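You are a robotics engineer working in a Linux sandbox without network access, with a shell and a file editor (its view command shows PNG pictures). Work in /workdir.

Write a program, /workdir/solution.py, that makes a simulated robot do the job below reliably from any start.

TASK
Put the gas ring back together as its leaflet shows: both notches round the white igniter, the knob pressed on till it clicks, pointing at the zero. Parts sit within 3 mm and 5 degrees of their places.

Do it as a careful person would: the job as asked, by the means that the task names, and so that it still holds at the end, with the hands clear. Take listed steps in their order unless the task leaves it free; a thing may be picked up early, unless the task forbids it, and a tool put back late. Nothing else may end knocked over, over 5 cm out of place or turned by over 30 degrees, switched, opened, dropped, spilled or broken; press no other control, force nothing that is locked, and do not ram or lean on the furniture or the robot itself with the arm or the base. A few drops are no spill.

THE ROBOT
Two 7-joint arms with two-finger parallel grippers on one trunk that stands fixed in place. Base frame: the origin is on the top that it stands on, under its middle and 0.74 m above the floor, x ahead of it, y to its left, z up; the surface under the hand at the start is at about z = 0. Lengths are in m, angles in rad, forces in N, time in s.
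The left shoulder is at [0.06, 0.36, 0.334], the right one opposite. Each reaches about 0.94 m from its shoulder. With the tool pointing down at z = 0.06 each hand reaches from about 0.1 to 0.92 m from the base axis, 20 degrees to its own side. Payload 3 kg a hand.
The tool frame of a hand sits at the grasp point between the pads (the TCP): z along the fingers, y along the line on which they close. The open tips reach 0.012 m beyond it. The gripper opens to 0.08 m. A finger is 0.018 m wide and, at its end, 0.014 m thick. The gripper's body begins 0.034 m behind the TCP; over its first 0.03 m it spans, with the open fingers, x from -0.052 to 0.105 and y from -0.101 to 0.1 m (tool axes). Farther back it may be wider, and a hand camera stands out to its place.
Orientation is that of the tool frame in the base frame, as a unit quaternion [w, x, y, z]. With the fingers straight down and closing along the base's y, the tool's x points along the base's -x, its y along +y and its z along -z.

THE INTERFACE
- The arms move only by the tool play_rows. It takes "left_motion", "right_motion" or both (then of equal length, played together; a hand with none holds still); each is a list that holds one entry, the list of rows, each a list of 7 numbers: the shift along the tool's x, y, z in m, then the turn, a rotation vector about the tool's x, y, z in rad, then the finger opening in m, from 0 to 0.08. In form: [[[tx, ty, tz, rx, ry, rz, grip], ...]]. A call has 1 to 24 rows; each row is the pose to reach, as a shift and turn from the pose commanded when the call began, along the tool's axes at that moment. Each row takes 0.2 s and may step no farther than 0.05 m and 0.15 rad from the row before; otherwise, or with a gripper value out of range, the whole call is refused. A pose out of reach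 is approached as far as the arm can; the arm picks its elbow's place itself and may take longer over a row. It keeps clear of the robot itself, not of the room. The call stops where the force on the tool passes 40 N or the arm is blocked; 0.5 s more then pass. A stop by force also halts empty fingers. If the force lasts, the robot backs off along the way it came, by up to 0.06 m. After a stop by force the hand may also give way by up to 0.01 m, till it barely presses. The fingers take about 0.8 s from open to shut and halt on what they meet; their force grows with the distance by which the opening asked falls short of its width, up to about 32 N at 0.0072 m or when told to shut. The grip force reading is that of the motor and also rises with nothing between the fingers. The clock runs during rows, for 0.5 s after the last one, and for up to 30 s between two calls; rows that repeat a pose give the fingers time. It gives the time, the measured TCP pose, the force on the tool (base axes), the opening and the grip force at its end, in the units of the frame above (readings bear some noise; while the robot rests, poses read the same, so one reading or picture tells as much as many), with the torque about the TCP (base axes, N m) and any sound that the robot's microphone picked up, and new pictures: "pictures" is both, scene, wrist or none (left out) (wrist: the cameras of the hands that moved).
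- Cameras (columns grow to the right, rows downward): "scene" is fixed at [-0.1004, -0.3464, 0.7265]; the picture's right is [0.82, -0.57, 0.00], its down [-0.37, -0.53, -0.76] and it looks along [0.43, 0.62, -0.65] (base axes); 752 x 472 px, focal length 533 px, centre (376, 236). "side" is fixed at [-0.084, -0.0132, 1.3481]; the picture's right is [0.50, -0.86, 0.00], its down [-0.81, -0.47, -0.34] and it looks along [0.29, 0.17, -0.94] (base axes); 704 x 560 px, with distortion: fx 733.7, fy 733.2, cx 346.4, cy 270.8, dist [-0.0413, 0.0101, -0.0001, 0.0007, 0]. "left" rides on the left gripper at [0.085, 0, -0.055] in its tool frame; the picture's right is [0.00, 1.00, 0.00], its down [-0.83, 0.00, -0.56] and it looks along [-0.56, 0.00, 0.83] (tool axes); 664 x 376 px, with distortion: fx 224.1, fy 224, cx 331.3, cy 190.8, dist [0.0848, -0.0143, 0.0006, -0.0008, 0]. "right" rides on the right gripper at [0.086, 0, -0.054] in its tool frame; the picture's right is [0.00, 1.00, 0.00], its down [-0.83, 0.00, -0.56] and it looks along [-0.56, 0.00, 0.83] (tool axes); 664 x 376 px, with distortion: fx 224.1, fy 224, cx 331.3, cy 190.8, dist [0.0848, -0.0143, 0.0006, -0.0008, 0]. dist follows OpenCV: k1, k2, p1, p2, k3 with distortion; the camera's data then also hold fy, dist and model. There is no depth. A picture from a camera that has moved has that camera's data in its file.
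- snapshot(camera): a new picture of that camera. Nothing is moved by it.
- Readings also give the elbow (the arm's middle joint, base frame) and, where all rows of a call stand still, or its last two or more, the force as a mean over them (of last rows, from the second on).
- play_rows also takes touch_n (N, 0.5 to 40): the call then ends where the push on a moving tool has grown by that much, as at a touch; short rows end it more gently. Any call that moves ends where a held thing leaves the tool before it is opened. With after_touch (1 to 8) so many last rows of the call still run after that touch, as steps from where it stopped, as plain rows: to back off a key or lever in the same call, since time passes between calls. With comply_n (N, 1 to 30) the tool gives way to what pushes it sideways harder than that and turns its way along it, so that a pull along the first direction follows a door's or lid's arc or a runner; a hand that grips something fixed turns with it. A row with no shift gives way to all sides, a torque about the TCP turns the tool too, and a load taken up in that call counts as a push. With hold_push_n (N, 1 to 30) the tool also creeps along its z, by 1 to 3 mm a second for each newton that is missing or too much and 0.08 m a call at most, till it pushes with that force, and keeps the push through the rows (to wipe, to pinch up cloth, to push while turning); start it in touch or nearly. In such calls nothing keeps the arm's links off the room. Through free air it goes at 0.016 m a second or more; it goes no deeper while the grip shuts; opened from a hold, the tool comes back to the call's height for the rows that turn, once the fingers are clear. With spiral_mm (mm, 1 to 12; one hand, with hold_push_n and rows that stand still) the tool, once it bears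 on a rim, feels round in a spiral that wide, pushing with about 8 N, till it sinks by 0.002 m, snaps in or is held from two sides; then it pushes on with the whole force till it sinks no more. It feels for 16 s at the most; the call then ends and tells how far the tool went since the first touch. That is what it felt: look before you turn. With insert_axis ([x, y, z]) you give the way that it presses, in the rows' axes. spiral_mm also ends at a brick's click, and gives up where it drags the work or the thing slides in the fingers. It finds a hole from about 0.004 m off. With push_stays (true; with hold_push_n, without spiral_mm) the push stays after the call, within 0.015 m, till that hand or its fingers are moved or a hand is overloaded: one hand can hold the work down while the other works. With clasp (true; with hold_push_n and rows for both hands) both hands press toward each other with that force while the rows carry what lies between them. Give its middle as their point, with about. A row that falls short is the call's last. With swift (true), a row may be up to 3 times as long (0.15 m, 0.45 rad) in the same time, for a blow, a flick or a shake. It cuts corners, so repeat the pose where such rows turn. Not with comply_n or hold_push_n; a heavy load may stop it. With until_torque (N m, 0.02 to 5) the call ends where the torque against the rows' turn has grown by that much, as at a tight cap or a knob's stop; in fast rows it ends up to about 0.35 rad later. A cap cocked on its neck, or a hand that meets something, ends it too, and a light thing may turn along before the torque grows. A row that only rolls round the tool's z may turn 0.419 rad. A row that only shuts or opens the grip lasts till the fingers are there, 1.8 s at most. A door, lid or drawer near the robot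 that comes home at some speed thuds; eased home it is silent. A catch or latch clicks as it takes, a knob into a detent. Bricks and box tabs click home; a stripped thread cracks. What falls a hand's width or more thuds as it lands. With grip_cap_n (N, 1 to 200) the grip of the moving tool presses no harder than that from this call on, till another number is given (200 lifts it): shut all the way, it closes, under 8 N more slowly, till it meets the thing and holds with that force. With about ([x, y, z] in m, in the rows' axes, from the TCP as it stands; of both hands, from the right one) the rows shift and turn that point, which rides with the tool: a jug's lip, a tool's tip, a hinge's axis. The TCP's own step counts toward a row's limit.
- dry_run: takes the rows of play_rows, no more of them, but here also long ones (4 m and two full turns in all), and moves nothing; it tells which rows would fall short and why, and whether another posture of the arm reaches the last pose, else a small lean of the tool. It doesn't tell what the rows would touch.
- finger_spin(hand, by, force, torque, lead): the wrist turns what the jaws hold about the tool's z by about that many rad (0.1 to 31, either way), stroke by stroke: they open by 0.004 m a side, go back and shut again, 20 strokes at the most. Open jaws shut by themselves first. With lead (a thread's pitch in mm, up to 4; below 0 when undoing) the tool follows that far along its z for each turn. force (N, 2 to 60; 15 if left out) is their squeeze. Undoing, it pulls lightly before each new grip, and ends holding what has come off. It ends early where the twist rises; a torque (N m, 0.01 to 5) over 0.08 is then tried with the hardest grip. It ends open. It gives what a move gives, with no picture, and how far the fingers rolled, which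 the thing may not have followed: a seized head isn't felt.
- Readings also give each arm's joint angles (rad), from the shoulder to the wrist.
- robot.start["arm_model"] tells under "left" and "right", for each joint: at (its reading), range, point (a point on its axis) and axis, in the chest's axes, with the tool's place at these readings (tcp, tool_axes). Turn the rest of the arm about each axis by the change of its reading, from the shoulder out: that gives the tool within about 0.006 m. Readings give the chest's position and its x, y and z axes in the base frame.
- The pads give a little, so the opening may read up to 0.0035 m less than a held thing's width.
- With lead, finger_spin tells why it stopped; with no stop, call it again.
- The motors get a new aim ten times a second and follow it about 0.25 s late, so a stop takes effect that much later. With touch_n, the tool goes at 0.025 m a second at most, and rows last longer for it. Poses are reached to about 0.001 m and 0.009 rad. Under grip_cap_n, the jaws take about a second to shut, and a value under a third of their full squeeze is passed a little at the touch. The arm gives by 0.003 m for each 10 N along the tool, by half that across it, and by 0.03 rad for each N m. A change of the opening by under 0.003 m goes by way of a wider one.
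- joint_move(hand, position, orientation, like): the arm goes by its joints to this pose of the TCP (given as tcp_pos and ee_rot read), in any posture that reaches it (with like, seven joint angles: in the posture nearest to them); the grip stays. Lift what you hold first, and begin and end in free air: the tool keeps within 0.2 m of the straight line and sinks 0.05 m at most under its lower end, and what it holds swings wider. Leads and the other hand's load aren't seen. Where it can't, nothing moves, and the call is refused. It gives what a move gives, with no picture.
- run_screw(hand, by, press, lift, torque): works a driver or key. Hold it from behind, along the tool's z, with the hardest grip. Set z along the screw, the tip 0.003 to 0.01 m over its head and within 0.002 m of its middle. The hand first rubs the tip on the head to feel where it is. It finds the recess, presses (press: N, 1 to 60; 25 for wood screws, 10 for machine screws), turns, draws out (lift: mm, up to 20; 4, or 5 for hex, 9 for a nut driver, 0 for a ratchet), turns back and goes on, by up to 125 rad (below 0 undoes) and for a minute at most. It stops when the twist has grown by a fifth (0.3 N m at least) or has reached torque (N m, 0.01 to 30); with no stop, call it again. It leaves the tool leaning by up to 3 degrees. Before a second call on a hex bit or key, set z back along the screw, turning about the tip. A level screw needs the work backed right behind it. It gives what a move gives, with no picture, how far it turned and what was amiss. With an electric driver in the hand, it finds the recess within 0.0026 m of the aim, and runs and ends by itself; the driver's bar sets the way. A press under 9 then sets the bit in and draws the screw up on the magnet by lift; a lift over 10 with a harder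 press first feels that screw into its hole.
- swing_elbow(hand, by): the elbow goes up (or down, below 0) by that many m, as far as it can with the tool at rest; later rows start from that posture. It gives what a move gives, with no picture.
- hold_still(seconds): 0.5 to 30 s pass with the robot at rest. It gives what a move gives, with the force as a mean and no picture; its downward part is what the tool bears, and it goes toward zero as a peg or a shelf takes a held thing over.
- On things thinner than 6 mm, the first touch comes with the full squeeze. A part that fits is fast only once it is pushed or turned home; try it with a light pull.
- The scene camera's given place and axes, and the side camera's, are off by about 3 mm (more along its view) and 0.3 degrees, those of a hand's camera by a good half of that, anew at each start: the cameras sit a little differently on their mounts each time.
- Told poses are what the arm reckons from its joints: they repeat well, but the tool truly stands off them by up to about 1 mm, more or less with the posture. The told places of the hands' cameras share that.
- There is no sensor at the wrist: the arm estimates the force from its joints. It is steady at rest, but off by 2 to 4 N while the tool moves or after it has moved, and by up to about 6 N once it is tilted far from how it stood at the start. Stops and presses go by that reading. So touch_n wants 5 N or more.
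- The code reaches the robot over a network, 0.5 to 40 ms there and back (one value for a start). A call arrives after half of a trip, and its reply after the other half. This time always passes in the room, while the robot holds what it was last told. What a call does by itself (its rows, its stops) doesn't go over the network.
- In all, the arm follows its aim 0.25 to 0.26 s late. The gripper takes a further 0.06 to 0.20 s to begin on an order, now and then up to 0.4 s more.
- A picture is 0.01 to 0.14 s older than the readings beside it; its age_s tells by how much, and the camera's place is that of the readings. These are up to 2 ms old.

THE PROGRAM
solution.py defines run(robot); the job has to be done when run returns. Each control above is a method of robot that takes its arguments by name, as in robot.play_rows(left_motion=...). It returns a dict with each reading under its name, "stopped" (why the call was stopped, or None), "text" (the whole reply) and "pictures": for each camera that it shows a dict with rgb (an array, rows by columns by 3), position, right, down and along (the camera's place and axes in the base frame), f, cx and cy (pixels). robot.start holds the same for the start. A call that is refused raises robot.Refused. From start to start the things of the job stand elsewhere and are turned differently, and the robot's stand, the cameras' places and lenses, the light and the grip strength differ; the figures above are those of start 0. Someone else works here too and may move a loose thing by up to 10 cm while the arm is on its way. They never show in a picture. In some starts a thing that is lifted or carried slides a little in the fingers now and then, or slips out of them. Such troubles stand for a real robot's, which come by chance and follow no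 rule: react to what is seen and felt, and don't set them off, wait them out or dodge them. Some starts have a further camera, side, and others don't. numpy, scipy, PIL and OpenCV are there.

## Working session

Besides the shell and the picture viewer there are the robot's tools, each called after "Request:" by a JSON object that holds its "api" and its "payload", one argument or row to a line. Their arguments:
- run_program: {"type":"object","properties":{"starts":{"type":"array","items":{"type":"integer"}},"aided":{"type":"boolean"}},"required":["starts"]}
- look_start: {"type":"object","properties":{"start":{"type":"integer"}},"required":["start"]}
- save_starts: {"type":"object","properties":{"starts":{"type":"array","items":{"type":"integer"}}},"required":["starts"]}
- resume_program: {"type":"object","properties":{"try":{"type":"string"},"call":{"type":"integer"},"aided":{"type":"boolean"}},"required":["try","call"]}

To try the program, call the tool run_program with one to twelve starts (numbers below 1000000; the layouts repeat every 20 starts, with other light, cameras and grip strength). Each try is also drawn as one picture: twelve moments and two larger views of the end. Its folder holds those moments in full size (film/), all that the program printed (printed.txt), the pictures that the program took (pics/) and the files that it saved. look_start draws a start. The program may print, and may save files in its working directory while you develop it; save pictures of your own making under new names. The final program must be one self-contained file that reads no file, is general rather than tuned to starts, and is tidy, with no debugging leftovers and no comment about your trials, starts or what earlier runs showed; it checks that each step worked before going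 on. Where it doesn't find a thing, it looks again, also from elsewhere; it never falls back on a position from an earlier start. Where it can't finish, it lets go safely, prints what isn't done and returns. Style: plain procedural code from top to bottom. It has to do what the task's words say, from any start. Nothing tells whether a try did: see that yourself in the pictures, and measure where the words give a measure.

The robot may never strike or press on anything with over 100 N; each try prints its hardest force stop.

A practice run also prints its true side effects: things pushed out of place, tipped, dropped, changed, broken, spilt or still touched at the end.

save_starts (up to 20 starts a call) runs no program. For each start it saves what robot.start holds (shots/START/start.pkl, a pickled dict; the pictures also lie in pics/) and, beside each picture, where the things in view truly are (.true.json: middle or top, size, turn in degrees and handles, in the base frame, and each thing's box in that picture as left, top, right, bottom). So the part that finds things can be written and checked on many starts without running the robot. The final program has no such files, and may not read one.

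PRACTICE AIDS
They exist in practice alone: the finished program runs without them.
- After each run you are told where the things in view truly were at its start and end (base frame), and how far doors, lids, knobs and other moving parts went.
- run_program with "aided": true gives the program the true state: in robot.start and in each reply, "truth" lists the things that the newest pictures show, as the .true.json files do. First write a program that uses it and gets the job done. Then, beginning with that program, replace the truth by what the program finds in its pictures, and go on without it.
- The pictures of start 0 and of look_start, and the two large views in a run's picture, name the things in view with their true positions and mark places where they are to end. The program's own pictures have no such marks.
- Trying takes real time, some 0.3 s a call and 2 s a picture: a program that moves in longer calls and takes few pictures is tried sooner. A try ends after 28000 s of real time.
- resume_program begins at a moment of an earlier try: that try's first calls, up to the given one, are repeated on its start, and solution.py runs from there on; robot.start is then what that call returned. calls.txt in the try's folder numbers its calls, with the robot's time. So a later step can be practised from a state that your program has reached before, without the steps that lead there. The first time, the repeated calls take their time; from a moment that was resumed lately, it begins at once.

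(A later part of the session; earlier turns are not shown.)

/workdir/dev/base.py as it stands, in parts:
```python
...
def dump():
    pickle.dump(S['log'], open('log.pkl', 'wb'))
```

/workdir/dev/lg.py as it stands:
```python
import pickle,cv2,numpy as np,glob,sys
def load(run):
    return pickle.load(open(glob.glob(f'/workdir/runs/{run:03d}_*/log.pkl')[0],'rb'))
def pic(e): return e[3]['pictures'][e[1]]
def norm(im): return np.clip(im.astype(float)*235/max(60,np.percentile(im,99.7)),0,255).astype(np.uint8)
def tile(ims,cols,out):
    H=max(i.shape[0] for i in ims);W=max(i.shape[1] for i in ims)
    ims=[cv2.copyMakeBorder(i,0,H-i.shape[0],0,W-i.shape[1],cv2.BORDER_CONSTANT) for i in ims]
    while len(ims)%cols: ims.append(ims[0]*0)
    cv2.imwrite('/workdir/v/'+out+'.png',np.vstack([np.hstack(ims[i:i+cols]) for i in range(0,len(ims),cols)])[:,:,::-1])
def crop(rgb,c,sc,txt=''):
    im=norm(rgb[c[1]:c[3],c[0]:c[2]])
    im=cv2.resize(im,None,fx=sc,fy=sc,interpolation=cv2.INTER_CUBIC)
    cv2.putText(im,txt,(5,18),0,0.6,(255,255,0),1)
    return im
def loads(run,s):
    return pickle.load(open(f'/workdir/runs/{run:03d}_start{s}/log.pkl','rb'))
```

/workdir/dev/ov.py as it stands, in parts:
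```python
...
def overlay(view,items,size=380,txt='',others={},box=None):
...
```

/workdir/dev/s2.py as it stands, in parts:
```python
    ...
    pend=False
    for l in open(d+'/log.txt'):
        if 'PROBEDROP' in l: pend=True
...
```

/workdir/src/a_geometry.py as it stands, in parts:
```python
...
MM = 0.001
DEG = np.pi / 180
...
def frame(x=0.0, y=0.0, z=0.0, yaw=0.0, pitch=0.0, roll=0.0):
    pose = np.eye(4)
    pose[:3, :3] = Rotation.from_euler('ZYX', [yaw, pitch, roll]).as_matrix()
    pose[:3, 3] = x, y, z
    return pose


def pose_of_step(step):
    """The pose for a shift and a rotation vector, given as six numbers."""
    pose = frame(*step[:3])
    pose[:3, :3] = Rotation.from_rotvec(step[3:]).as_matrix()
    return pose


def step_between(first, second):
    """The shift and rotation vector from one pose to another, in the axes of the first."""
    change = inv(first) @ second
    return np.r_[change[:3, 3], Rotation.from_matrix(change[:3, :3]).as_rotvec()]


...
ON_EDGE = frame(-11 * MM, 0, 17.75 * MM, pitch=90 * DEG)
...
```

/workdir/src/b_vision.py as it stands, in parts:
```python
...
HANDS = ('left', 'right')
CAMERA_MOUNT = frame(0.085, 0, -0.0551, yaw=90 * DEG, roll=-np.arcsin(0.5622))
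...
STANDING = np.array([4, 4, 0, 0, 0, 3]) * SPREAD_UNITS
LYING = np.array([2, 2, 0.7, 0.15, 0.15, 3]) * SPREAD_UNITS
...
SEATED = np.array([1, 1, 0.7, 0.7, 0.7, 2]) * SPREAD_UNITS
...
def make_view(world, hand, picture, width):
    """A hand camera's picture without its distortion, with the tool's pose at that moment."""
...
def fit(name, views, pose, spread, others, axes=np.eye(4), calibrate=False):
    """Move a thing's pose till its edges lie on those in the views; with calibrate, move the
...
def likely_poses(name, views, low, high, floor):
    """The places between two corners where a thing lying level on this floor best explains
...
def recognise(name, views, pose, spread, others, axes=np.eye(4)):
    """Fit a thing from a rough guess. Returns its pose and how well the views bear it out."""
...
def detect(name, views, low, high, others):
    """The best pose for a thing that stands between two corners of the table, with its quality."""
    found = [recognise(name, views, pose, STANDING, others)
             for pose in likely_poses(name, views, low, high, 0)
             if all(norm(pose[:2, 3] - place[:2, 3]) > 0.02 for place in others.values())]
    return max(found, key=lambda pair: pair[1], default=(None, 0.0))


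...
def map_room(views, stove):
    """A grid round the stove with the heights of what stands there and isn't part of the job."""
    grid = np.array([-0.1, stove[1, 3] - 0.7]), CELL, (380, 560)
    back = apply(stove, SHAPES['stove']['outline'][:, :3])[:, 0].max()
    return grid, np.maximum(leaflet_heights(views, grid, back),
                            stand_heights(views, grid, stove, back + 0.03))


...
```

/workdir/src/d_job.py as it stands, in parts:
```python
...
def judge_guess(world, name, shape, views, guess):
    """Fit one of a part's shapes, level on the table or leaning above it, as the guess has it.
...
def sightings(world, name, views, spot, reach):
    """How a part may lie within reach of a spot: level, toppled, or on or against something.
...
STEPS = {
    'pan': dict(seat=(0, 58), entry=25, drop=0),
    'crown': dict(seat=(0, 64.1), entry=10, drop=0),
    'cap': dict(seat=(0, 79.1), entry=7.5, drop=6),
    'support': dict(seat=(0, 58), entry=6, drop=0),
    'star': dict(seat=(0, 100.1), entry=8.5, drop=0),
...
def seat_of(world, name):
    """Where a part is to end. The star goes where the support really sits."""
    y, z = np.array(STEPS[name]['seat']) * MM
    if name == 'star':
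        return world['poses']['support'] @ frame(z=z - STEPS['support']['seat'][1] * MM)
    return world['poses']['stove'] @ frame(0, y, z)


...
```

View /workdir/v/a.png

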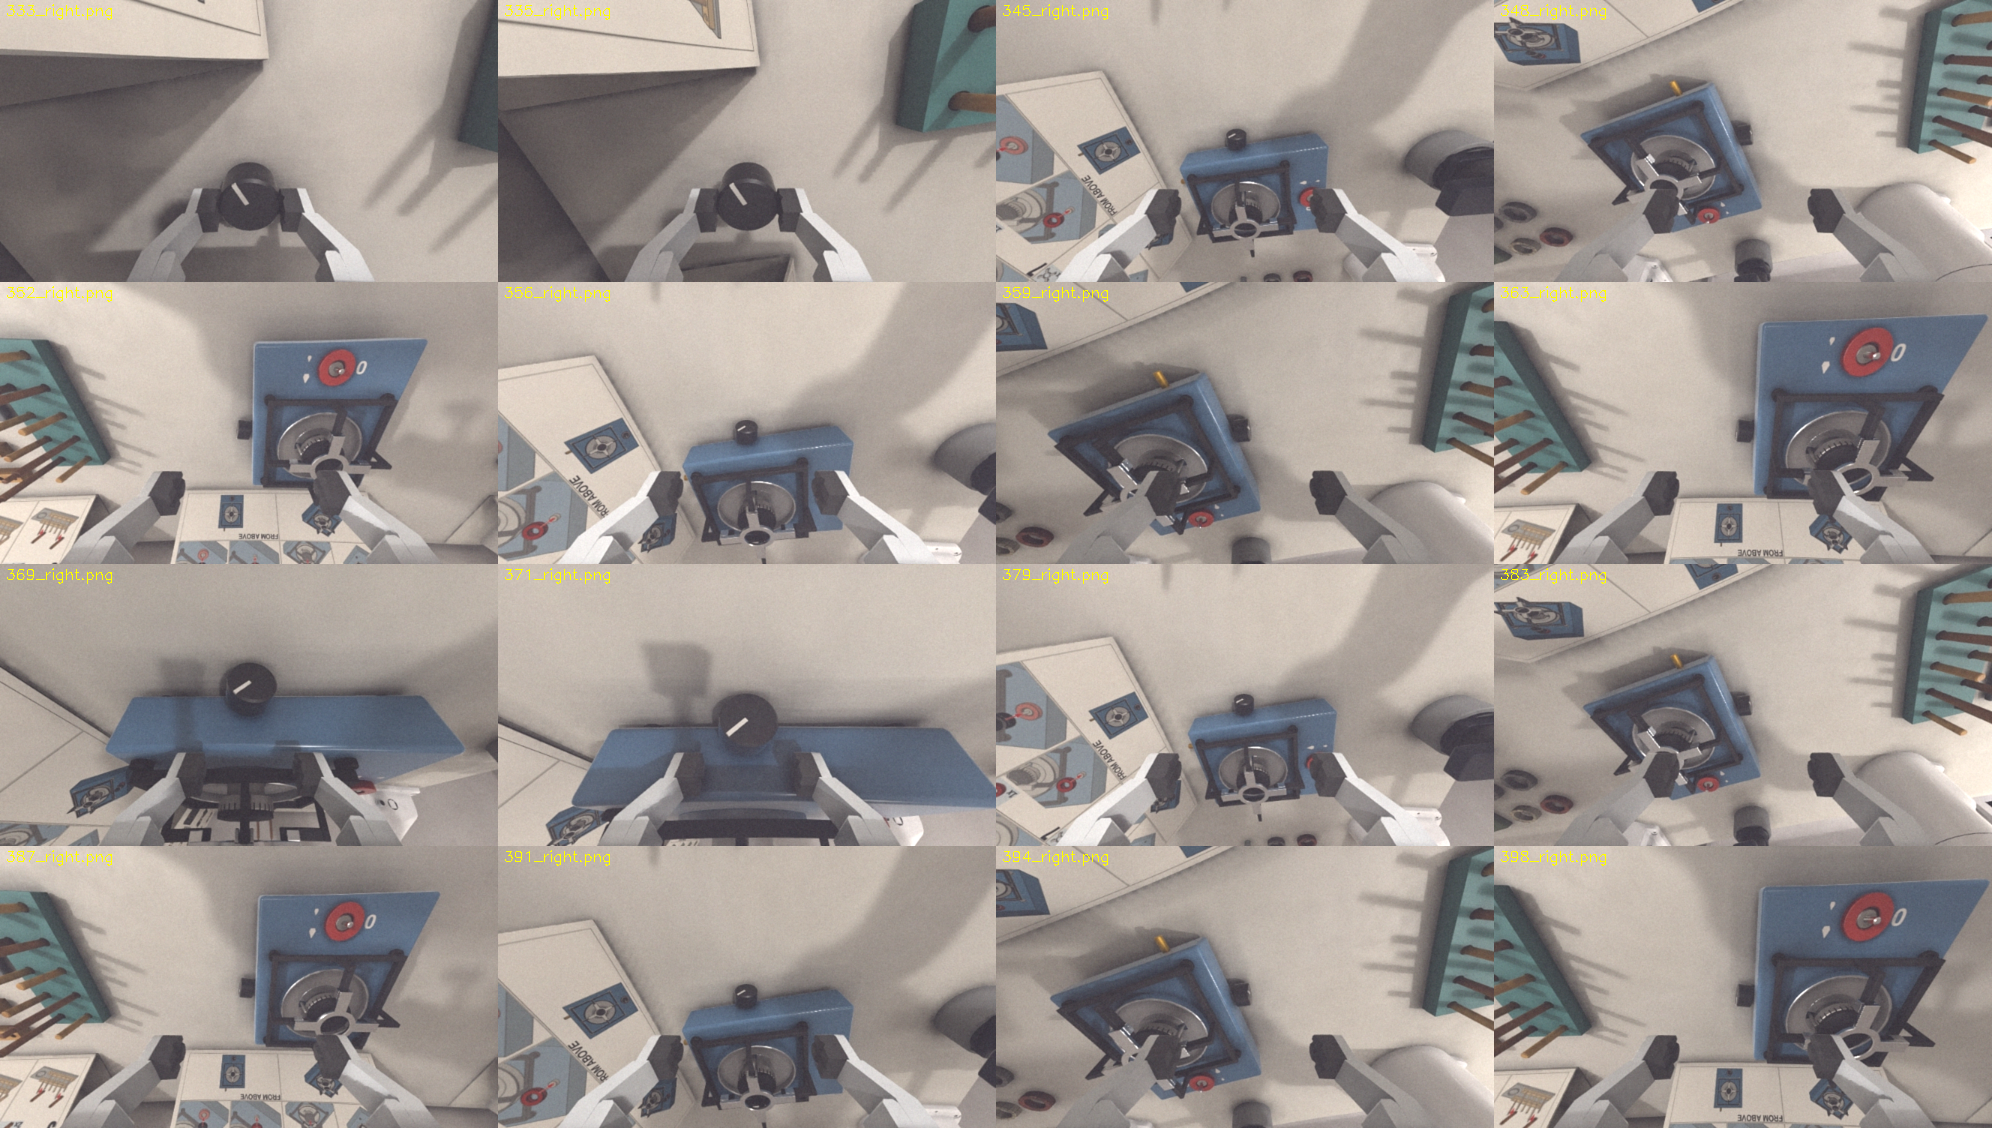

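```bash
cd /workdir && cat runs/033_start84/pics/369_right.json | head -c 900; cat dev/ov.py; cat > dev/replay.py <<'E'
# offline world from a clean run's pictures
import sys,glob,pickle,json,os
exec(''.join(open(f).read() for f in sorted(glob.glob('/workdir/src/[a-d]_*.py')))+open('/workdir/dev/ov.py').read())
def pview(w,f,width=0.08):
    p=json.load(open(f[:-3]+'json'));p['rgb']=cv2.imread(f)[...,::-1]
    v=make_view(w,'left' if 'left' in f else 'right',p,width);v['id']=int(os.path.basename(f).split('_')[0]);return v
def pfile(d,n): return glob.glob(f'/workdir/runs/{d}/pics/{n:03d}_*.png')[0]
def offline(d,done):
    fs=sorted((f for f in glob.glob(f'/workdir/runs/{d}/pics/*.png') if '/000_' not in f),key=lambda f:int(os.path.basename(f).split('_')[0]))
    c=f'/tmp/off_{d}.pkl'
    if os.path.exists(c): w=pickle.load(open(c,'rb'))
    else:
        w={'poses':{},'done':[],'mounts':dict.fromkeys(HANDS,CAMERA_MOUNT),'mishaps':[],'grips':{}}
        vs=[pview(w,f) for f in fs[:20]];views,close=vs[:14],vs[14:]
        stove,q=detect('stove',views[:2],(0,-.7),(.8,.8),{})
        stove,_=fit('stove',views,stove,STANDING,{},calibrate=True)
        stove,_=fit('stove',vs,stove,STANDING,{},calibrate=True)
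        w['poses']['stove']=stove;w['room']=map_room(views,stove)
        low,high=(-0.05,stove[1,3]-0.6),(0.75,stove[1,3]+0.55)
        for name in ('support','pan','star','cap','crown','collar','knob'):
            w['poses'][name],q=detect(name,views,low,high,w['poses'])
        w['first poses'],w['first views']=dict(w['poses']),vs
        pickle.dump(w,open(c,'wb'))
    for n in list(STEPS)[:done]: w['poses'][n]=seat_of(w,n);w['done'].append(n)
    w['poses'].pop(list(STEPS)[done])
    return w
def p6(p):
    e=Rotation.from_matrix(p[:3,:3]).as_euler('ZYX')/DEG
    return '(%.1f %.1f %.1f|%.1f %.1f %.1f)'%(*(p[:3,3]/MM),*e)
E
cat > dev/r84.py <<'E'
exec(open('/workdir/dev/replay.py').read())
d='033_start84';w=offline(d,6)
V=lambda *ns,width=.08:[pview(w,pfile(d,n),width) for n in ns]
spot=np.array([.357,-.107])
for ns in ((345,348,352),(356,359,363),(379,383,387),(391,394,398)):
    r=sightings(w,'knob',V(*ns),spot,.07)
    print(ns,[(round(q,2),s,p6(p)) for q,s,p in r[:3]])
    if ns[0]==356: g=r[0][2];sh=r[0][1]
vs=V(369,371,width=.0535);ims=[]
for i in (1,2):
    p,q=fit(sh,vs[i-1:i],g,LYING,w['poses']);print(q,p6(p));ims.append(overlay(vs[i-1],[(sh,p)],600,'%.2f'%q,w['poses'],False))
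    g=g@pose_of_step(step_between(g,p)*[1,1,0,0,0,1])
    p,q=fit(sh,vs[:i],g,LYING,w['poses']);print(q,p6(p))
tile(ims,2,'a')
E
time python dev/r84.py
```

```text
{"position": [0.3574, -0.2011, 0.1025], "right": [-1.0, 0.0034, 0.0], "down": [0.002, 0.5867, 0.8098], "along": [0.0028, 0.8098, -0.5867], "f": 224.1, "cx": 331.3, "cy": 190.8, "fy": 224.0, "dist": [0.0848, -0.0143, 0.0006, -0.0008, 0], "model": "radial", "age_s": 0.028}from lg import tile
from lg import norm as inorm
def overlay(view,items,size=380,txt='',others={},box=None):
    pts=[]
    for n,p in items:
        o={k:v for k,v in others.items() if k!=n}
        P,pl,st=match_edges(view,SHAPES[n],p,o,1.0)
        pts.append(np.c_[project(view,p,P),st])
    uv=pts[0][:,:2] if len(pts[0]) else np.array([[0,0],[664,376]])
    lo=uv.min(0)-10;hi=uv.max(0)+10;c=(lo+hi)/2;sc=size/(hi-lo).max();sz=(size,size)
    A=np.array([[sc,0,size/2-sc*c[0]],[0,sc,size/2-sc*c[1]]])
    if box: sc=size/664;A=np.array([[sc,0,0],[0,sc,0.]]);sz=(size,int(376*sc))
    im=inorm(cv2.warpAffine(view['image'],A,sz,flags=cv2.INTER_CUBIC)).copy()
    for u in np.vstack(pts):
        x,y=np.round(A@np.r_[u[:2],1]).astype(int).tolist()
        cv2.circle(im,(x,y),0 if box and size<900 else 1,(0,255,0) if u[2]>.5 else (255,0,255),-1)
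    cv2.putText(im,txt,(5,18),0,0.55,(255,255,0),1)
    return im
(345, 348, 352) [(np.float64(0.53), 'knob on edge', '(357.1 -105.3 0.0|-94.8 0.0 0.0)'), (np.float64(0.51), 'knob on edge', '(356.7 -108.6 -0.5|-99.3 -13.0 0.1)'), (np.float64(0.47), 'upturned knob', '(359.4 -101.5 0.2|-0.1 -7.9 1.6)')]
(356, 359, 363) [(np.float64(0.45), 'upturned knob', '(357.3 -101.4 0.0|0.0 0.0 0.0)'), (np.float64(0.44), 'upturned knob', '(357.1 -101.4 0.0|0.0 0.0 0.0)'), (np.float64(0.44), 'knob on edge', '(358.9 -105.4 0.0|-88.1 0.0 0.0)')]
(379, 383, 387) [(np.float64(0.55), 'knob on edge', '(356.3 -108.0 -1.1|-98.6 -9.8 -0.9)'), (np.float64(0.42), 'upturned knob', '(357.3 -102.1 0.0|-0.0 0.0 0.0)'), (np.float64(0.42), 'upturned knob', '(357.3 -102.1 0.0|-0.0 0.0 0.0)')]
(391, 394, 398) [(np.float64(0.43), 'upturned knob', '(358.2 -101.7 0.0|-0.0 0.0 0.0)'), (np.float64(0.43), 'upturned knob', '(358.0 -101.6 0.0|0.0 0.0 0.0)'), (np.float64(0.43), 'upturned knob', '(357.4 -101.5 1.1|0.0 3.3 2.1)')]
0.46710666036270126 (356.9 -100.1 0.2|-0.0 -0.0 -0.0)
0.4700762667758658 (356.8 -100.0 0.1|-0.0 0.0 -0.0)
0.4327246023974798 (356.6 -99.4 0.2|-0.0 0.0 0.0)
0.4356926513752423 (356.7 -100.0 0.4|0.0 0.0 0.0)
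real	3m36.600s
user	6m32.754s
sys	0m0.282s
```

View /workdir/v/a.png

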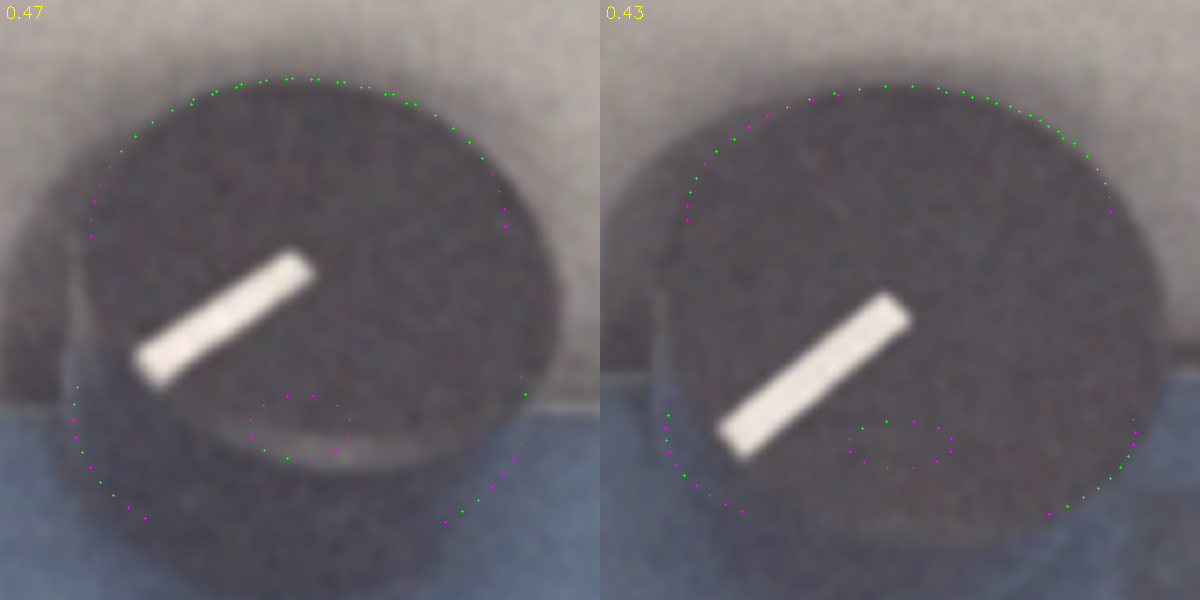

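```bash
cd /workdir && cat > dev/r84.py <<'E'
exec(open('/workdir/dev/replay.py').read())
import time
d='033_start84';w=offline(d,6)
V=lambda *ns,width=.08:[pview(w,pfile(d,n),width) for n in ns]
spot=np.array([.357,-.107]);sh='knob on edge'
for ns in ((345,348,352),(356,359,363),(391,394,398)):
    vs=V(*ns)
    gs=likely_poses(sh,vs,spot-.07,spot+.07,0);print(ns,[p6(g) for g in gs])
    g=min(gs,key=lambda g:norm(g[:2,3]-spot))
    for y in range(-150,-50,15):
        t=time.time()
        p,q=recognise(sh,vs,frame(*g[:3,3],y*DEG),STANDING,w['poses']);p,q2=recognise(sh,vs,p,STANDING,w['poses'])
        print(y,'%.2f %.2f'%(q,q2),p6(p),'%.2f'%judge_guess(w,'knob',sh,vs,frame(*g[:3,3],y*DEG))[1],'%.1fs'%(time.time()-t))
E
time python dev/r84.py
```

```text
(345, 348, 352) ['(357.0 -101.0 0.0|-85.6 0.0 0.0)', '(355.0 -109.0 0.0|-118.8 0.0 0.0)', '(367.0 -107.0 0.0|-19.0 0.0 0.0)', '(373.0 -101.0 0.0|-35.7 0.0 0.0)', '(347.0 -107.0 0.0|8.3 0.0 0.0)', '(349.0 -97.0 0.0|-2.4 0.0 0.0)']
-150 0.51 0.51 (359.0 -105.1 0.0|-149.2 0.0 0.0) 0.00 0.4s
-135 0.41 0.43 (359.8 -103.6 0.0|-132.9 0.0 0.0) 0.00 0.4s
-120 0.40 0.43 (357.7 -105.9 0.0|-113.9 0.0 0.0) 0.38 0.8s
-105 0.57 0.55 (357.2 -105.6 0.0|-100.6 0.0 0.0) 0.54 1.0s
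-90 0.55 0.61 (356.9 -105.2 0.0|-96.0 0.0 0.0) 0.55 1.1s
-75 0.42 0.42 (359.6 -105.8 0.0|-74.4 0.0 0.0) 0.18 1.0s
-60 0.42 0.43 (359.6 -104.7 0.0|-61.0 0.0 0.0) 0.45 0.8s
(356, 359, 363) ['(357.0 -101.0 0.0|-85.6 0.0 0.0)', '(349.0 -105.0 0.0|-19.0 0.0 0.0)', '(371.0 -107.0 0.0|-2.4 0.0 0.0)', '(357.0 -115.0 0.0|-85.6 0.0 0.0)', '(367.0 -99.0 0.0|-135.5 0.0 0.0)', '(349.0 -95.0 0.0|-2.4 0.0 0.0)']
-150 0.51 0.51 (354.6 -99.3 0.0|-150.6 0.0 0.0) 0.00 0.3s
-135 0.46 0.44 (360.8 -103.1 0.0|-128.7 0.0 0.0) 0.00 0.4s
-120 0.49 0.48 (359.6 -104.1 0.0|-117.5 0.0 0.0) 0.48 1.0s
-105 0.53 0.55 (356.9 -106.3 0.0|-105.9 0.0 0.0) 0.22 1.1s
-90 0.49 0.48 (356.8 -104.7 0.0|-95.1 0.0 0.0) 0.46 0.9s
-75 0.46 0.45 (354.2 -101.0 0.0|-79.1 0.0 0.0) 0.00 0.3s
-60 0.50 0.50 (360.5 -101.2 0.0|-61.8 0.0 0.0) 0.00 0.3s
(391, 394, 398) ['(357.0 -101.0 0.0|-85.6 0.0 0.0)', '(373.0 -103.0 0.0|141.4 0.0 0.0)', '(349.0 -105.0 0.0|-19.0 0.0 0.0)', '(365.0 -107.0 0.0|-19.0 0.0 0.0)', '(359.0 -113.0 0.0|108.1 0.0 0.0)', '(349.0 -95.0 0.0|0.0 0.0 0.0)']
-150 0.49 0.50 (354.7 -99.6 0.0|-149.4 0.0 0.0) 0.00 0.4s
-135 0.44 0.45 (360.4 -102.3 0.0|-130.2 0.0 0.0) 0.00 0.4s
-120 0.46 0.47 (359.7 -104.0 0.0|-118.5 0.0 0.0) 0.00 0.5s
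-105 0.49 0.48 (357.4 -105.7 0.0|-106.0 0.0 0.0) 0.51 1.1s
-90 0.50 0.51 (356.4 -104.8 0.0|-94.5 0.0 0.0) 0.48 0.9s
-75 0.45 0.46 (359.8 -103.2 0.0|-75.3 0.0 0.0) 0.18 0.8s
-60 0.49 0.48 (360.9 -101.2 0.0|-60.1 0.0 0.0) 0.00 0.4s
real	0m16.174s
user	0m27.835s
sys	0m0.249s
```

```bash
cd /workdir && cat > dev/r84.py <<'E'
exec(open('/workdir/dev/replay.py').read())
d='033_start84';w=offline(d,6)
V=lambda *ns,width=.08:[pview(w,pfile(d,n),width) for n in ns]
sh='knob on edge'
vs=V(345,348,352,356,359,363)+V(369,371,width=.0535)
p=frame(.357,-.1065,0,-104*DEG)
for i in range(2):
    p,q=fit(sh,vs,p,STANDING,w['poses']);print(q,p6(p))
k,q=recognise('knob',vs[-2:]+vs[4:5],p@ON_EDGE,SEATED,w['poses']);print(q,p6(k@inv(ON_EDGE)))
ims=[]
for v in vs:
    p2,q=fit(sh,[v],p,LYING,w['poses']);print(v['id'],q,p6(p2))
    ims.append(overlay(v,[(sh,p)],480,'%d %.2f'%(v['id'],q),w['poses'],False))
tile(ims,4,'a')
E
time python dev/r84.py
```

```text
0.5768050701581632 (356.8 -106.2 0.0|-103.3 0.0 0.0)
0.5791270262571998 (356.8 -106.2 0.0|-103.1 0.0 0.0)
0.6584873491804142 (345.0 -103.5 5.0|-103.1 -0.3 -43.1)
345 0.7111928547228876 (357.0 -106.3 -0.0|-102.0 -0.0 -0.0)
348 0.585544397747573 (356.6 -106.4 0.0|-103.0 -0.0 0.0)
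352 0.626880684265129 (356.1 -103.9 -0.1|-102.6 -0.0 0.0)
356 0.681832615072567 (356.8 -106.3 -0.0|-102.2 -0.0 -0.0)
359 0.5322613356606452 (356.0 -107.2 0.0|-102.9 -0.0 0.0)
363 0.5898623485360378 (355.8 -103.6 -0.1|-100.5 -0.0 0.0)
369 0.6613655002203932 (356.9 -106.2 0.3|-102.4 -0.0 -0.0)
371 0.5754170907901097 (356.8 -106.2 0.1|-103.6 -0.0 0.0)
real	0m2.658s
user	0m3.627s
sys	0m0.190s
```

View /workdir/v/a.png

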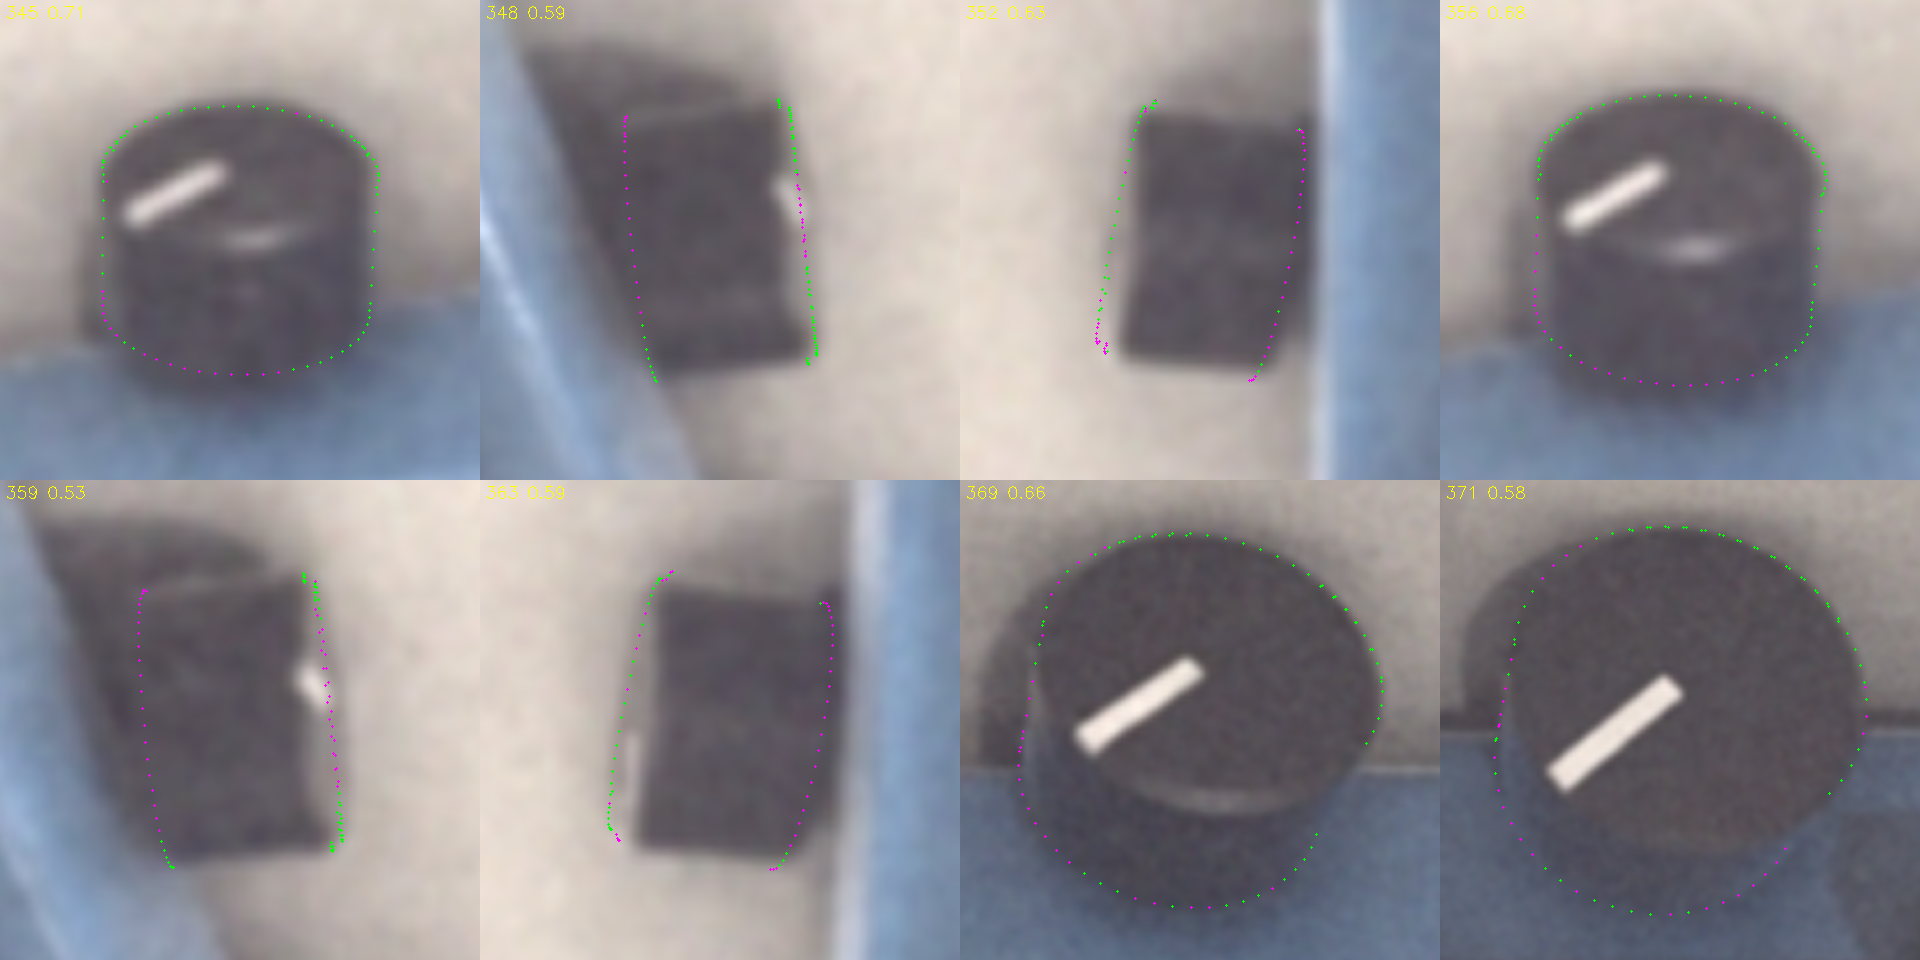

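```bash
cd /workdir && grep -E "sightings .*knob" runs/*/log.txt | cut -c1-200 | sed 's/runs\///; s/\/log.txt//' | head -70; ls -d runs/*/views | wc -l; df -h . | tail -1; nproc
```

```text
019_start18:  599   f219 sightings knob v135 q0.93 (190.3 92.1 0.0|-135.4 0.0 0.0) T([0.19, 0.093] y-135.0 t0 z0.0) uptu:0.60 uptu:0.59 uptu:0.58 uptu:0.37
019_start18:  716   f232 sightings knob v149 q0.91 (190.5 91.6 0.0|-138.4 0.0 0.0) T([0.19, 0.093] y-138.0 t0 z0.0) uptu:0.57 uptu:0.57 uptu:0.57 uptu:0.38
019_start18:  792   f244 sightings knob v160 q0.92 (191.0 92.0 0.0|0.4 0.0 0.0) T([0.191, 0.093] y0.0 t0 z0.0) uptu:0.57 uptu:0.57 uptu:0.33
021_start25:  552   f186 sightings knob v103 q0.92 (357.1 58.1 0.0|-138.1 0.0 0.0) T([0.357, 0.058] y-138.0 t0 z0.0) uptu:0.59 uptu:0.59 uptu:0.31
021_start25:  725   f198 sightings knob v114 q0.93 (356.9 93.1 0.0|-0.1 0.0 0.0) T([0.357, 0.093] y0.0 t0 z0.0) uptu:0.60 uptu:0.59 uptu:0.32
021_start27:  580   f196 sightings knob v112 q0.95 (413.9 -178.7 0.0|44.4 0.0 0.0) T([0.413, -0.178] y44.0 t0 z0.0) uptu:0.60 uptu:0.56 uptu:0.33 uptu:0.31 
021_start31:  426   f188 sightings knob v104 q0.90 (170.2 681.8 0.0|-89.9 0.0 0.0) T([0.169, 0.683] y-90.0 t0 z0.0) uptu:0.65 uptu:0.65 uptu:0.64
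021_start38:  803   f216 sightings knob v128 q0.91 (191.5 93.1 0.0|-1.0 0.0 0.0) T([0.191, 0.093] y-1.0 t0 z0.0) uptu:0.54 uptu:0.35 uptu:0.32 uptu:0.31
021_start38:  941   f226 sightings knob v136 q0.68 (232.9 336.8 63.4|-73.6 13.8 10.7) T([0.231, 0.333] y-74.0 t21 z0.055) 
021_start38:  995   f227 sightings knob v138 q0.80 (233.9 336.9 63.8|-74.2 14.9 14.5) T([0.231, 0.333] y-74.0 t21 z0.055) uptu:0.53 uptu:0.52 uptu:0.51 knob:0.35
021_start38: 1189   f239 sightings knob v148 q0.93 (191.5 93.7 0.0|7.2 0.0 0.0) T([0.191, 0.094] y8.0 t0 z0.0) uptu:0.56 uptu:0.56 knob:0.41 uptu:0.34
022_start20:  522   f84 sightings knob v92 q0.92 (459.7 82.3 0.0|89.8 0.0 0.0) T([0.459, 0.082] y90.0 t0 z0.0) uptu:0.65
023_start20: 1082   f262 sightings knob v178 q0.91 (225.0 489.2 0.0|29.9 0.0 0.0) T([0.225, 0.489] y30.0 t0 z0.0) uptu:0.68 uptu:0.68 uptu:0.67 knob:0.37 
023_start20: 1170   f274 sightings knob v189 q0.91 (223.9 489.0 0.0|30.0 0.0 0.0) T([0.224, 0.489] y30.0 t0 z0.0) uptu:0.68 uptu:0.68 uptu:0.67 knob:0.45 
023_start20: 1257   f286 sightings knob v200 q0.93 (225.1 488.5 0.0|30.1 0.0 0.0) T([0.225, 0.488] y30.0 t0 z0.0) uptu:0.71 uptu:0.71 uptu:0.71 uptu:0.31
023_start20: 1338   f298 sightings knob v211 q0.95 (224.2 488.7 0.0|28.8 0.0 0.0) T([0.224, 0.488] y30.0 t0 z0.0) uptu:0.72 knob:0.40 knob:0.38 uptu:0.34 
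023_start20: 1462   f310 sightings knob v222 q0.91 (186.4 31.0 0.0|-0.0 0.0 0.0) T([0.186, 0.031] y0.0 t0 z0.0) uptu:0.67 uptu:0.36 knob:0.36 uptu:0.32
023_start26: 1003   f266 sightings knob_on_edge v175 q0.86 (260.7 259.6 0.0|32.8 0.0 0.0) T([0.262, 0.259] y-58.0 t90 z-0.003) uptu:0.41 uptu:0.41 uptu:0.36 uptu:0.35
023_start26: 1095   f267 sightings knob_on_edge v178 q0.87 (260.5 259.4 0.0|32.6 0.0 0.0) T([0.262, 0.259] y-58.0 t90 z-0.003) uptu:0.40 uptu:0.40 uptu:0.40 uptu:0.40 
023_start26: 1179   f279 sightings knob v189 q0.89 (268.3 258.2 0.0|-168.2 0.0 0.0) T([0.269, 0.257] y-168.0 t0 z0.0) uptu:0.66 uptu:0.65 uptu:0.65 uptu:0.37
023_start26: 1294   f291 sightings knob_on_edge v200 q0.74 (258.5 246.1 0.0|0.5 0.0 0.0) T([0.26, 0.245] y1.0 t85 z-0.001) uptu:0.45 uptu:0.44 uptu:0.38 uptu:0.38 
023_start26: 1332   f292 sightings knob_on_edge v203 q0.71 (258.6 246.3 0.0|-0.2 0.0 0.0) T([0.26, 0.245] y1.0 t85 z-0.001) uptu:0.43 uptu:0.42 uptu:0.39
023_start26: 1397   f304 sightings knob v214 q0.94 (260.2 253.1 0.0|-148.5 0.0 0.0) T([0.261, 0.252] y-149.0 t0 z0.0) uptu:0.72
024_start41: 1354   f255 sightings knob v194 q0.89 (406.4 -340.5 0.0|-105.6 0.0 0.0) T([0.405, -0.339] y-105.0 t0 z0.0) 
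024_start41: 1397   f265 sightings knob v202 q0.88 (366.7 -175.5 0.0|-97.5 0.0 0.0) T([0.365, -0.175] y-98.0 t0 z0.0) 
024_start41: 1450   f273 sightings knob v209 q0.87 (351.6 -175.2 0.0|-91.1 0.0 0.0) T([0.35, -0.174] y-91.0 t0 z0.0) 
024_start41: 1562   f285 sightings knob v220 q0.89 (217.4 161.4 0.0|44.4 0.0 0.0) T([0.216, 0.162] y44.0 t0 z0.0) 
024_start46: 1051   f227 sightings knob v179 q0.88 (293.6 -141.5 0.0|-128.1 0.0 0.0) T([0.293, -0.141] y-128.0 t0 z0.0) 
024_start50:  933   f232 sightings knob v157 q0.91 (416.7 -244.6 0.0|-135.7 0.0 0.0) T([0.415, -0.244] y-135.0 t0 z0.0) 
024_start50:  989   f242 sightings knob_on_edge v165 q0.59 (305.0 -160.5 0.0|-91.9 0.0 0.0) T([0.304, -0.16] y-93.0 t85 z-0.001) uptu:0.48 knob:0.48 uptu:0.39 uptu:0.36 
024_start50: 1046   f243 sightings knob_on_edge v168 q0.65 (305.2 -162.5 -0.2|-92.3 -5.5 0.5) T([0.304, -0.16] y-93.0 t85 z-0.001) uptu:0.38 uptu:0.37 uptu:0.36
024_start50: 1151   f255 sightings knob v179 q0.85 (303.9 172.9 0.0|-139.2 0.0 0.0) T([0.303, 0.173] y-139.0 t0 z0.0) knob:0.33
025_start20:  733   f467 sightings knob v137 q0.90 (187.4 31.4 0.0|134.7 0.0 0.0) T([0.187, 0.032] y135.0 t0 z0.0) 
025_start20:  826   f605 sightings knob_on_edge v148 q0.91 (241.4 498.8 0.0|22.9 0.0 0.0) T([0.241, 0.499] y-67.0 t90 z-0.003) uptu:0.41 uptu:0.33
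025_start20:  880   f606 sightings knob_on_edge v151 q0.83 (241.3 498.8 0.0|23.8 0.0 0.0) T([0.241, 0.499] y-67.0 t90 z-0.003) knob:0.48 uptu:0.41 uptu:0.39
025_start20:  941   f672 sightings upturned_knob v162 q0.41 (500.3 557.1 0.0|-0.0 0.0 0.0) T([0.5, 0.557] y-135.0 t90 z-0.003) uptu:0.37 knob:0.37 knob:0.32 knob:0.32
025_start20:  982   f673 sightings knob_on_edge v165 q0.40 (498.4 555.8 0.0|86.3 0.0 0.0) T([0.5, 0.557] y-135.0 t90 z-0.003) uptu:0.40 uptu:0.38 uptu:0.37
025_start20: 1010   f674 sightings upturned_knob v168 q0.30 (244.3 655.7 0.0|-0.0 0.0 0.0) T([0.5, 0.557] y-135.0 t90 z-0.003) 
025_start20: 1035   f675 sightings knob_on_edge v171 q0.29 (438.6 656.9 0.0|172.1 0.0 0.0) T([0.5, 0.557] y-135.0 t90 z-0.003) 
025_start20: 1060   f766 sightings knob v174 q0.42 (557.5 328.8 53.3|96.1 1.4 -33.5) T([0.5, 0.557] y-135.0 t90 z-0.003) knob:0.37
025_start20: 1105   f884 sightings upturned_knob v177 q0.39 (501.9 555.8 0.0|0.0 0.0 0.0) T([0.5, 0.557] y-135.0 t90 z-0.003) uptu:0.37
025_start20: 1155   f975 sightings knob v180 q0.38 (548.3 310.4 52.9|93.6 27.1 -16.7) T([0.5, 0.557] y-135.0 t90 z-0.003) 
025_start20: 1203   f1003 sightings upturned_knob v183 q0.45 (503.7 553.6 0.0|0.0 0.0 0.0) T([0.5, 0.557] y-135.0 t90 z-0.003) knob:0.41 knob:0.36 uptu:0.31 knob:0.30
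025_start20: 1235   f1103 sightings knob v186 q0.33 (540.4 795.0 33.1|60.0 36.2 -19.6) T([0.5, 0.557] y-135.0 t90 z-0.003) knob:0.32 uptu:0.31
025_start20: 1292   f1158 sightings upturned_knob v189 q0.35 (339.1 747.1 0.0|0.0 0.0 0.0) T([0.5, 0.557] y-135.0 t90 z-0.003) uptu:0.31
025_start20: 1341   f1159 sightings upturned_knob v192 q0.34 (347.1 758.2 0.0|0.0 0.0 0.0) T([0.5, 0.557] y-135.0 t90 z-0.003) 
025_start20: 1341   f1160 sightings upturned_knob v189 q0.33 (-43.9 408.4 0.0|0.0 0.0 0.0) T([0.5, 0.557] y-135.0 t90 z-0.003) 
025_start20: 1376   f1161 sightings upturned_knob v195 q0.28 (251.4 752.7 0.0|0.0 0.0 0.0) T([0.5, 0.557] y-135.0 t90 z-0.003) 
025_start20: 1410   f1333 sightings knob_on_edge v198 q0.32 (551.3 133.8 32.0|-151.6 -2.7 -6.8) T([0.5, 0.557] y-135.0 t90 z-0.003) knob:0.31
025_start20: 1457   f1379 sightings upturned_knob v201 q0.29 (546.4 124.4 18.1|0.0 1.4 -1.2) T([0.5, 0.557] y-135.0 t90 z-0.003) 
025_start20: 1500   f1569 sightings upturned_knob v204 q0.44 (361.1 260.1 90.0|-0.0 1.0 -0.8) T([0.5, 0.557] y-135.0 t90 z-0.003) 
025_start20: 1546   f1723 sightings upturned_knob v207 q0.32 (362.1 260.3 108.7|0.0 -6.8 1.7) T([0.5, 0.557] y-135.0 t90 z-0.003) 
025_start20: 1598   f1724 sightings knob v210 q0.38 (427.1 655.2 0.0|98.8 0.0 0.0) T([0.5, 0.557] y-135.0 t90 z-0.003) 
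025_start20: 1628   f1860 sightings upturned_knob v213 q0.37 (361.8 260.0 109.3|0.0 1.2 -1.9) T([0.5, 0.557] y-135.0 t90 z-0.003) 
025_start20: 1700   f1924 sightings upturned_knob v216 q0.29 (541.4 108.3 24.5|0.3 -11.1 -3.4) T([0.5, 0.557] y-135.0 t90 z-0.003) 
025_start20: 1754   f1970 sightings upturned_knob v219 q0.23 (426.9 -187.9 14.6|-0.1 9.4 -5.7) T([0.5, 0.557] y-135.0 t90 z-0.003) 
025_start20: 1789   f1971 sightings upturned_knob v222 q0.26 (402.9 -297.3 0.0|-0.0 0.0 0.0) T([0.5, 0.557] y-135.0 t90 z-0.003) 
025_start20: 1828   f2143 sightings knob v225 q0.42 (398.8 -117.1 13.9|-14.1 32.0 -0.8) T([0.5, 0.557] y-135.0 t90 z-0.003) uptu:0.37 uptu:0.35 uptu:0.31 uptu:0.31
025_start20: 1875   f2270 sightings upturned_knob v228 q0.24 (373.0 -127.9 87.5|0.1 7.0 1.7) T([0.5, 0.557] y-135.0 t90 z-0.003) 
025_start20: 1936   f2433 sightings knob v231 q0.27 (387.9 -203.3 44.3|-30.6 -0.4 -1.4) T([0.5, 0.557] y-135.0 t90 z-0.003) 
025_start20: 1978   f2542 sightings upturned_knob v234 q0.27 (337.6 -194.6 93.0|-0.2 -4.0 5.3) T([0.5, 0.557] y-135.0 t90 z-0.003) 
025_start20: 2022   f2552 sightings upturned_knob v237 q0.39 (595.2 -294.1 100.9|-2.1 23.6 -3.8) T([0.5, 0.557] y-135.0 t90 z-0.003) 
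025_start20: 2048   f2616 sightings knob v240 q0.34 (565.0 -243.1 40.3|76.8 -8.8 0.8) T([0.5, 0.557] y-135.0 t90 z-0.003) knob:0.32
025_start20: 2090   f2617 sightings upturned_knob v243 q0.29 (462.0 -298.6 0.0|0.0 0.0 0.0) T([0.5, 0.557] y-135.0 t90 z-0.003) 
025_start20: 2117   f2618 sightings upturned_knob v246 q0.29 (401.2 -297.9 0.0|-0.0 0.0 0.0) T([0.5, 0.557] y-135.0 t90 z-0.003) 
025_start20: 2164   f2637 sightings knob v249 q0.32 (451.7 -283.6 0.0|87.4 0.0 0.0) T([0.5, 0.557] y-135.0 t90 z-0.003) 
025_start20: 2196   f2746 sightings upturned_knob v252 q0.30 (542.1 128.5 47.5|-0.6 -10.3 5.1) T([0.5, 0.557] y-135.0 t90 z-0.003) 
025_start20: 2251   f2837 sightings knob_on_edge v255 q0.40 (546.5 123.4 18.4|-177.4 -5.2 -0.6) T([0.5, 0.557] y-135.0 t90 z-0.003) 
025_start20: 2297   f2973 sightings upturned_knob v258 q0.32 (362.2 260.8 107.0|-0.8 -7.2 7.0) T([0.5, 0.557] y-135.0 t90 z-0.003) 
025_start20: 2338   f3055 sightings knob v261 q0.38 (528.1 323.9 56.1|99.8 -10.0 33.8) T([0.5, 0.557] y-135.0 t90 z-0.003) knob:0.36 knob:0.33
58
/dev/vda        252G   28G   55G  34% /
2
```

```bash
cd /workdir && grep -E "sightings .*knob" runs/*/log.txt | grep -v 025_start20 | grep -vE " t0 " | grep -E "runs/0(2[5-9]|3)" | cut -c1-170 | sed 's/runs\///; s/\/log.txt//' | head -30; grep -lE "t1[78][0-9] " runs/*/log.txt
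```

```text
025_start26:  889   f520 sightings knob v159 q0.48 (253.1 250.9 0.0|-161.1 0.0 0.0) T([0.259, 0.251] y23.0 t85 z-0.001) uptu:0.41 uptu:0.37 uptu:0.37
025_start26:  930   f521 sightings knob_on_edge v162 q0.70 (257.3 252.3 0.0|23.9 0.0 0.0) T([0.259, 0.251] y23.0 t85 z-0.001) knob:0.52 uptu:0.46 uptu:0.45 k
025_start26:  990   f623 sightings upturned_knob v173 q0.83 (266.0 249.5 0.0|-0.0 0.0 0.0) T([0.267, 0.249] y-158.0 t180 z0.0) uptu:0.40 knob:0.33 uptu:0.32
025_start26: 1035   f624 sightings upturned_knob v176 q0.78 (266.0 249.6 0.0|-0.0 0.0 0.0) T([0.267, 0.249] y-158.0 t180 z0.0) knob:0.31
025_start26: 1132   f735 sightings upturned_knob v187 q0.46 (270.5 252.2 0.0|0.0 0.0 0.0) T([0.27, 0.251] y180.0 t85 z-0.001) knob:0.32 uptu:0.32
025_start26: 1199   f736 sightings knob_on_edge v190 q0.62 (269.6 252.4 0.0|-178.7 0.0 0.0) T([0.27, 0.251] y180.0 t85 z-0.001) uptu:0.40 uptu:0.40 uptu:0.40
025_start44:  882   f1062 sightings knob_on_edge v153 q0.41 (410.5 -543.7 0.0|172.8 0.0 0.0) T([0.617, -0.496] y67.0 t85 z-0.006) 
025_start44:  914   f1063 sightings knob v156 q0.31 (454.7 -545.5 0.0|89.6 0.0 0.0) T([0.617, -0.496] y67.0 t85 z-0.006) 
025_start44:  940   f1073 sightings knob_on_edge v159 q0.40 (463.7 -588.2 0.0|167.4 0.0 0.0) T([0.617, -0.496] y67.0 t85 z-0.006) 
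025_start44:  969   f1092 sightings upturned_knob v162 q0.32 (400.6 -545.7 0.0|0.0 0.0 0.0) T([0.617, -0.496] y67.0 t85 z-0.006) 
025_start44:  994   f1183 sightings knob v165 q0.42 (249.1 -380.8 10.7|1.6 -1.3 -26.0) T([0.617, -0.496] y67.0 t85 z-0.006) 
025_start44: 1067   f1301 sightings knob v168 q0.25 (308.8 -384.6 109.6|4.0 -38.9 -3.6) T([0.617, -0.496] y67.0 t85 z-0.006) 
025_start44: 1103   f1311 sightings knob v171 q0.35 (240.0 -502.3 0.0|104.4 0.0 0.0) T([0.617, -0.496] y67.0 t85 z-0.006) uptu:0.32
025_start44: 1136   f1411 sightings upturned_knob v173 q0.27 (235.9 -449.7 21.4|0.2 -4.3 -4.1) T([0.617, -0.496] y67.0 t85 z-0.006) 
025_start44: 1233   f1556 sightings upturned_knob v176 q0.31 (252.4 -357.6 0.0|0.0 0.0 0.0) T([0.617, -0.496] y67.0 t85 z-0.006) 
025_start44: 1290   f1611 sightings upturned_knob v179 q0.27 (400.5 -548.3 0.0|-0.0 0.0 0.0) T([0.617, -0.496] y67.0 t85 z-0.006) 
025_start44: 1354   f1783 sightings knob v182 q0.26 (364.3 8.5 91.4|124.5 4.4 -3.9) T([0.617, -0.496] y67.0 t85 z-0.006) 
025_start44: 1399   f1955 sightings upturned_knob v185 q0.53 (362.8 8.5 89.8|-0.0 1.8 -0.4) T([0.617, -0.496] y67.0 t85 z-0.006) knob:0.37
025_start44: 1443   f2073 sightings knob v188 q0.50 (545.8 56.7 59.5|-9.9 36.3 8.4) T([0.617, -0.496] y67.0 t85 z-0.006) 
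025_start44: 1494   f2209 sightings knob v191 q0.38 (543.7 49.9 59.4|-77.9 17.9 -34.0) T([0.617, -0.496] y67.0 t85 z-0.006) knob:0.32
025_start44: 1537   f2381 sightings upturned_knob v194 q0.51 (363.2 8.2 89.9|-0.4 -0.7 -2.3) T([0.617, -0.496] y67.0 t85 z-0.006) knob:0.38
025_start44: 1581   f2499 sightings knob v197 q0.39 (300.4 -51.9 56.3|-97.9 6.9 -4.4) T([0.617, -0.496] y67.0 t85 z-0.006) knob:0.34
025_start44: 1667   f2689 sightings upturned_knob v200 q0.46 (363.5 8.2 89.6|0.0 -1.2 0.2) T([0.617, -0.496] y67.0 t85 z-0.006) knob:0.37
025_start44: 1725   f2807 sightings knob v203 q0.33 (375.3 3.6 111.7|-8.8 29.0 -21.8) T([0.617, -0.496] y67.0 t85 z-0.006) 
025_start44: 1767   f2979 sightings upturned_knob v206 q0.54 (363.0 8.0 89.9|0.0 0.1 -1.8) T([0.617, -0.496] y67.0 t85 z-0.006) knob:0.35
025_start44: 1811   f3088 sightings knob v209 q0.38 (300.7 -51.4 56.1|-102.1 10.3 -2.1) T([0.617, -0.496] y67.0 t85 z-0.006) 
025_start44: 1894   f3278 sightings knob v212 q0.26 (363.0 8.2 91.0|-50.2 2.3 -1.1) T([0.617, -0.496] y67.0 t85 z-0.006) 
025_start44: 1950   f3378 sightings knob_on_edge v215 q0.31 (586.4 32.9 90.1|-149.0 5.1 -0.9) T([0.617, -0.496] y67.0 t85 z-0.006) 
025_start44: 1994   f3550 sightings knob v218 q0.37 (395.0 -44.7 65.7|11.3 -10.3 -3.5) T([0.617, -0.496] y67.0 t85 z-0.006) 
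025_start44: 2041   f3722 sightings upturned_knob v221 q0.39 (363.4 9.2 109.5|-0.2 -1.7 2.9) T([0.617, -0.496] y67.0 t85 z-0.006) 
runs/016_start15/log.txt
runs/016_start9/log.txt
runs/022_start20/log.txt
runs/023_start20/log.txt
runs/023_start26/log.txt
runs/025_start20/log.txt
runs/025_start26/log.txt
runs/025_start43/log.txt
runs/025_start49/log.txt
```

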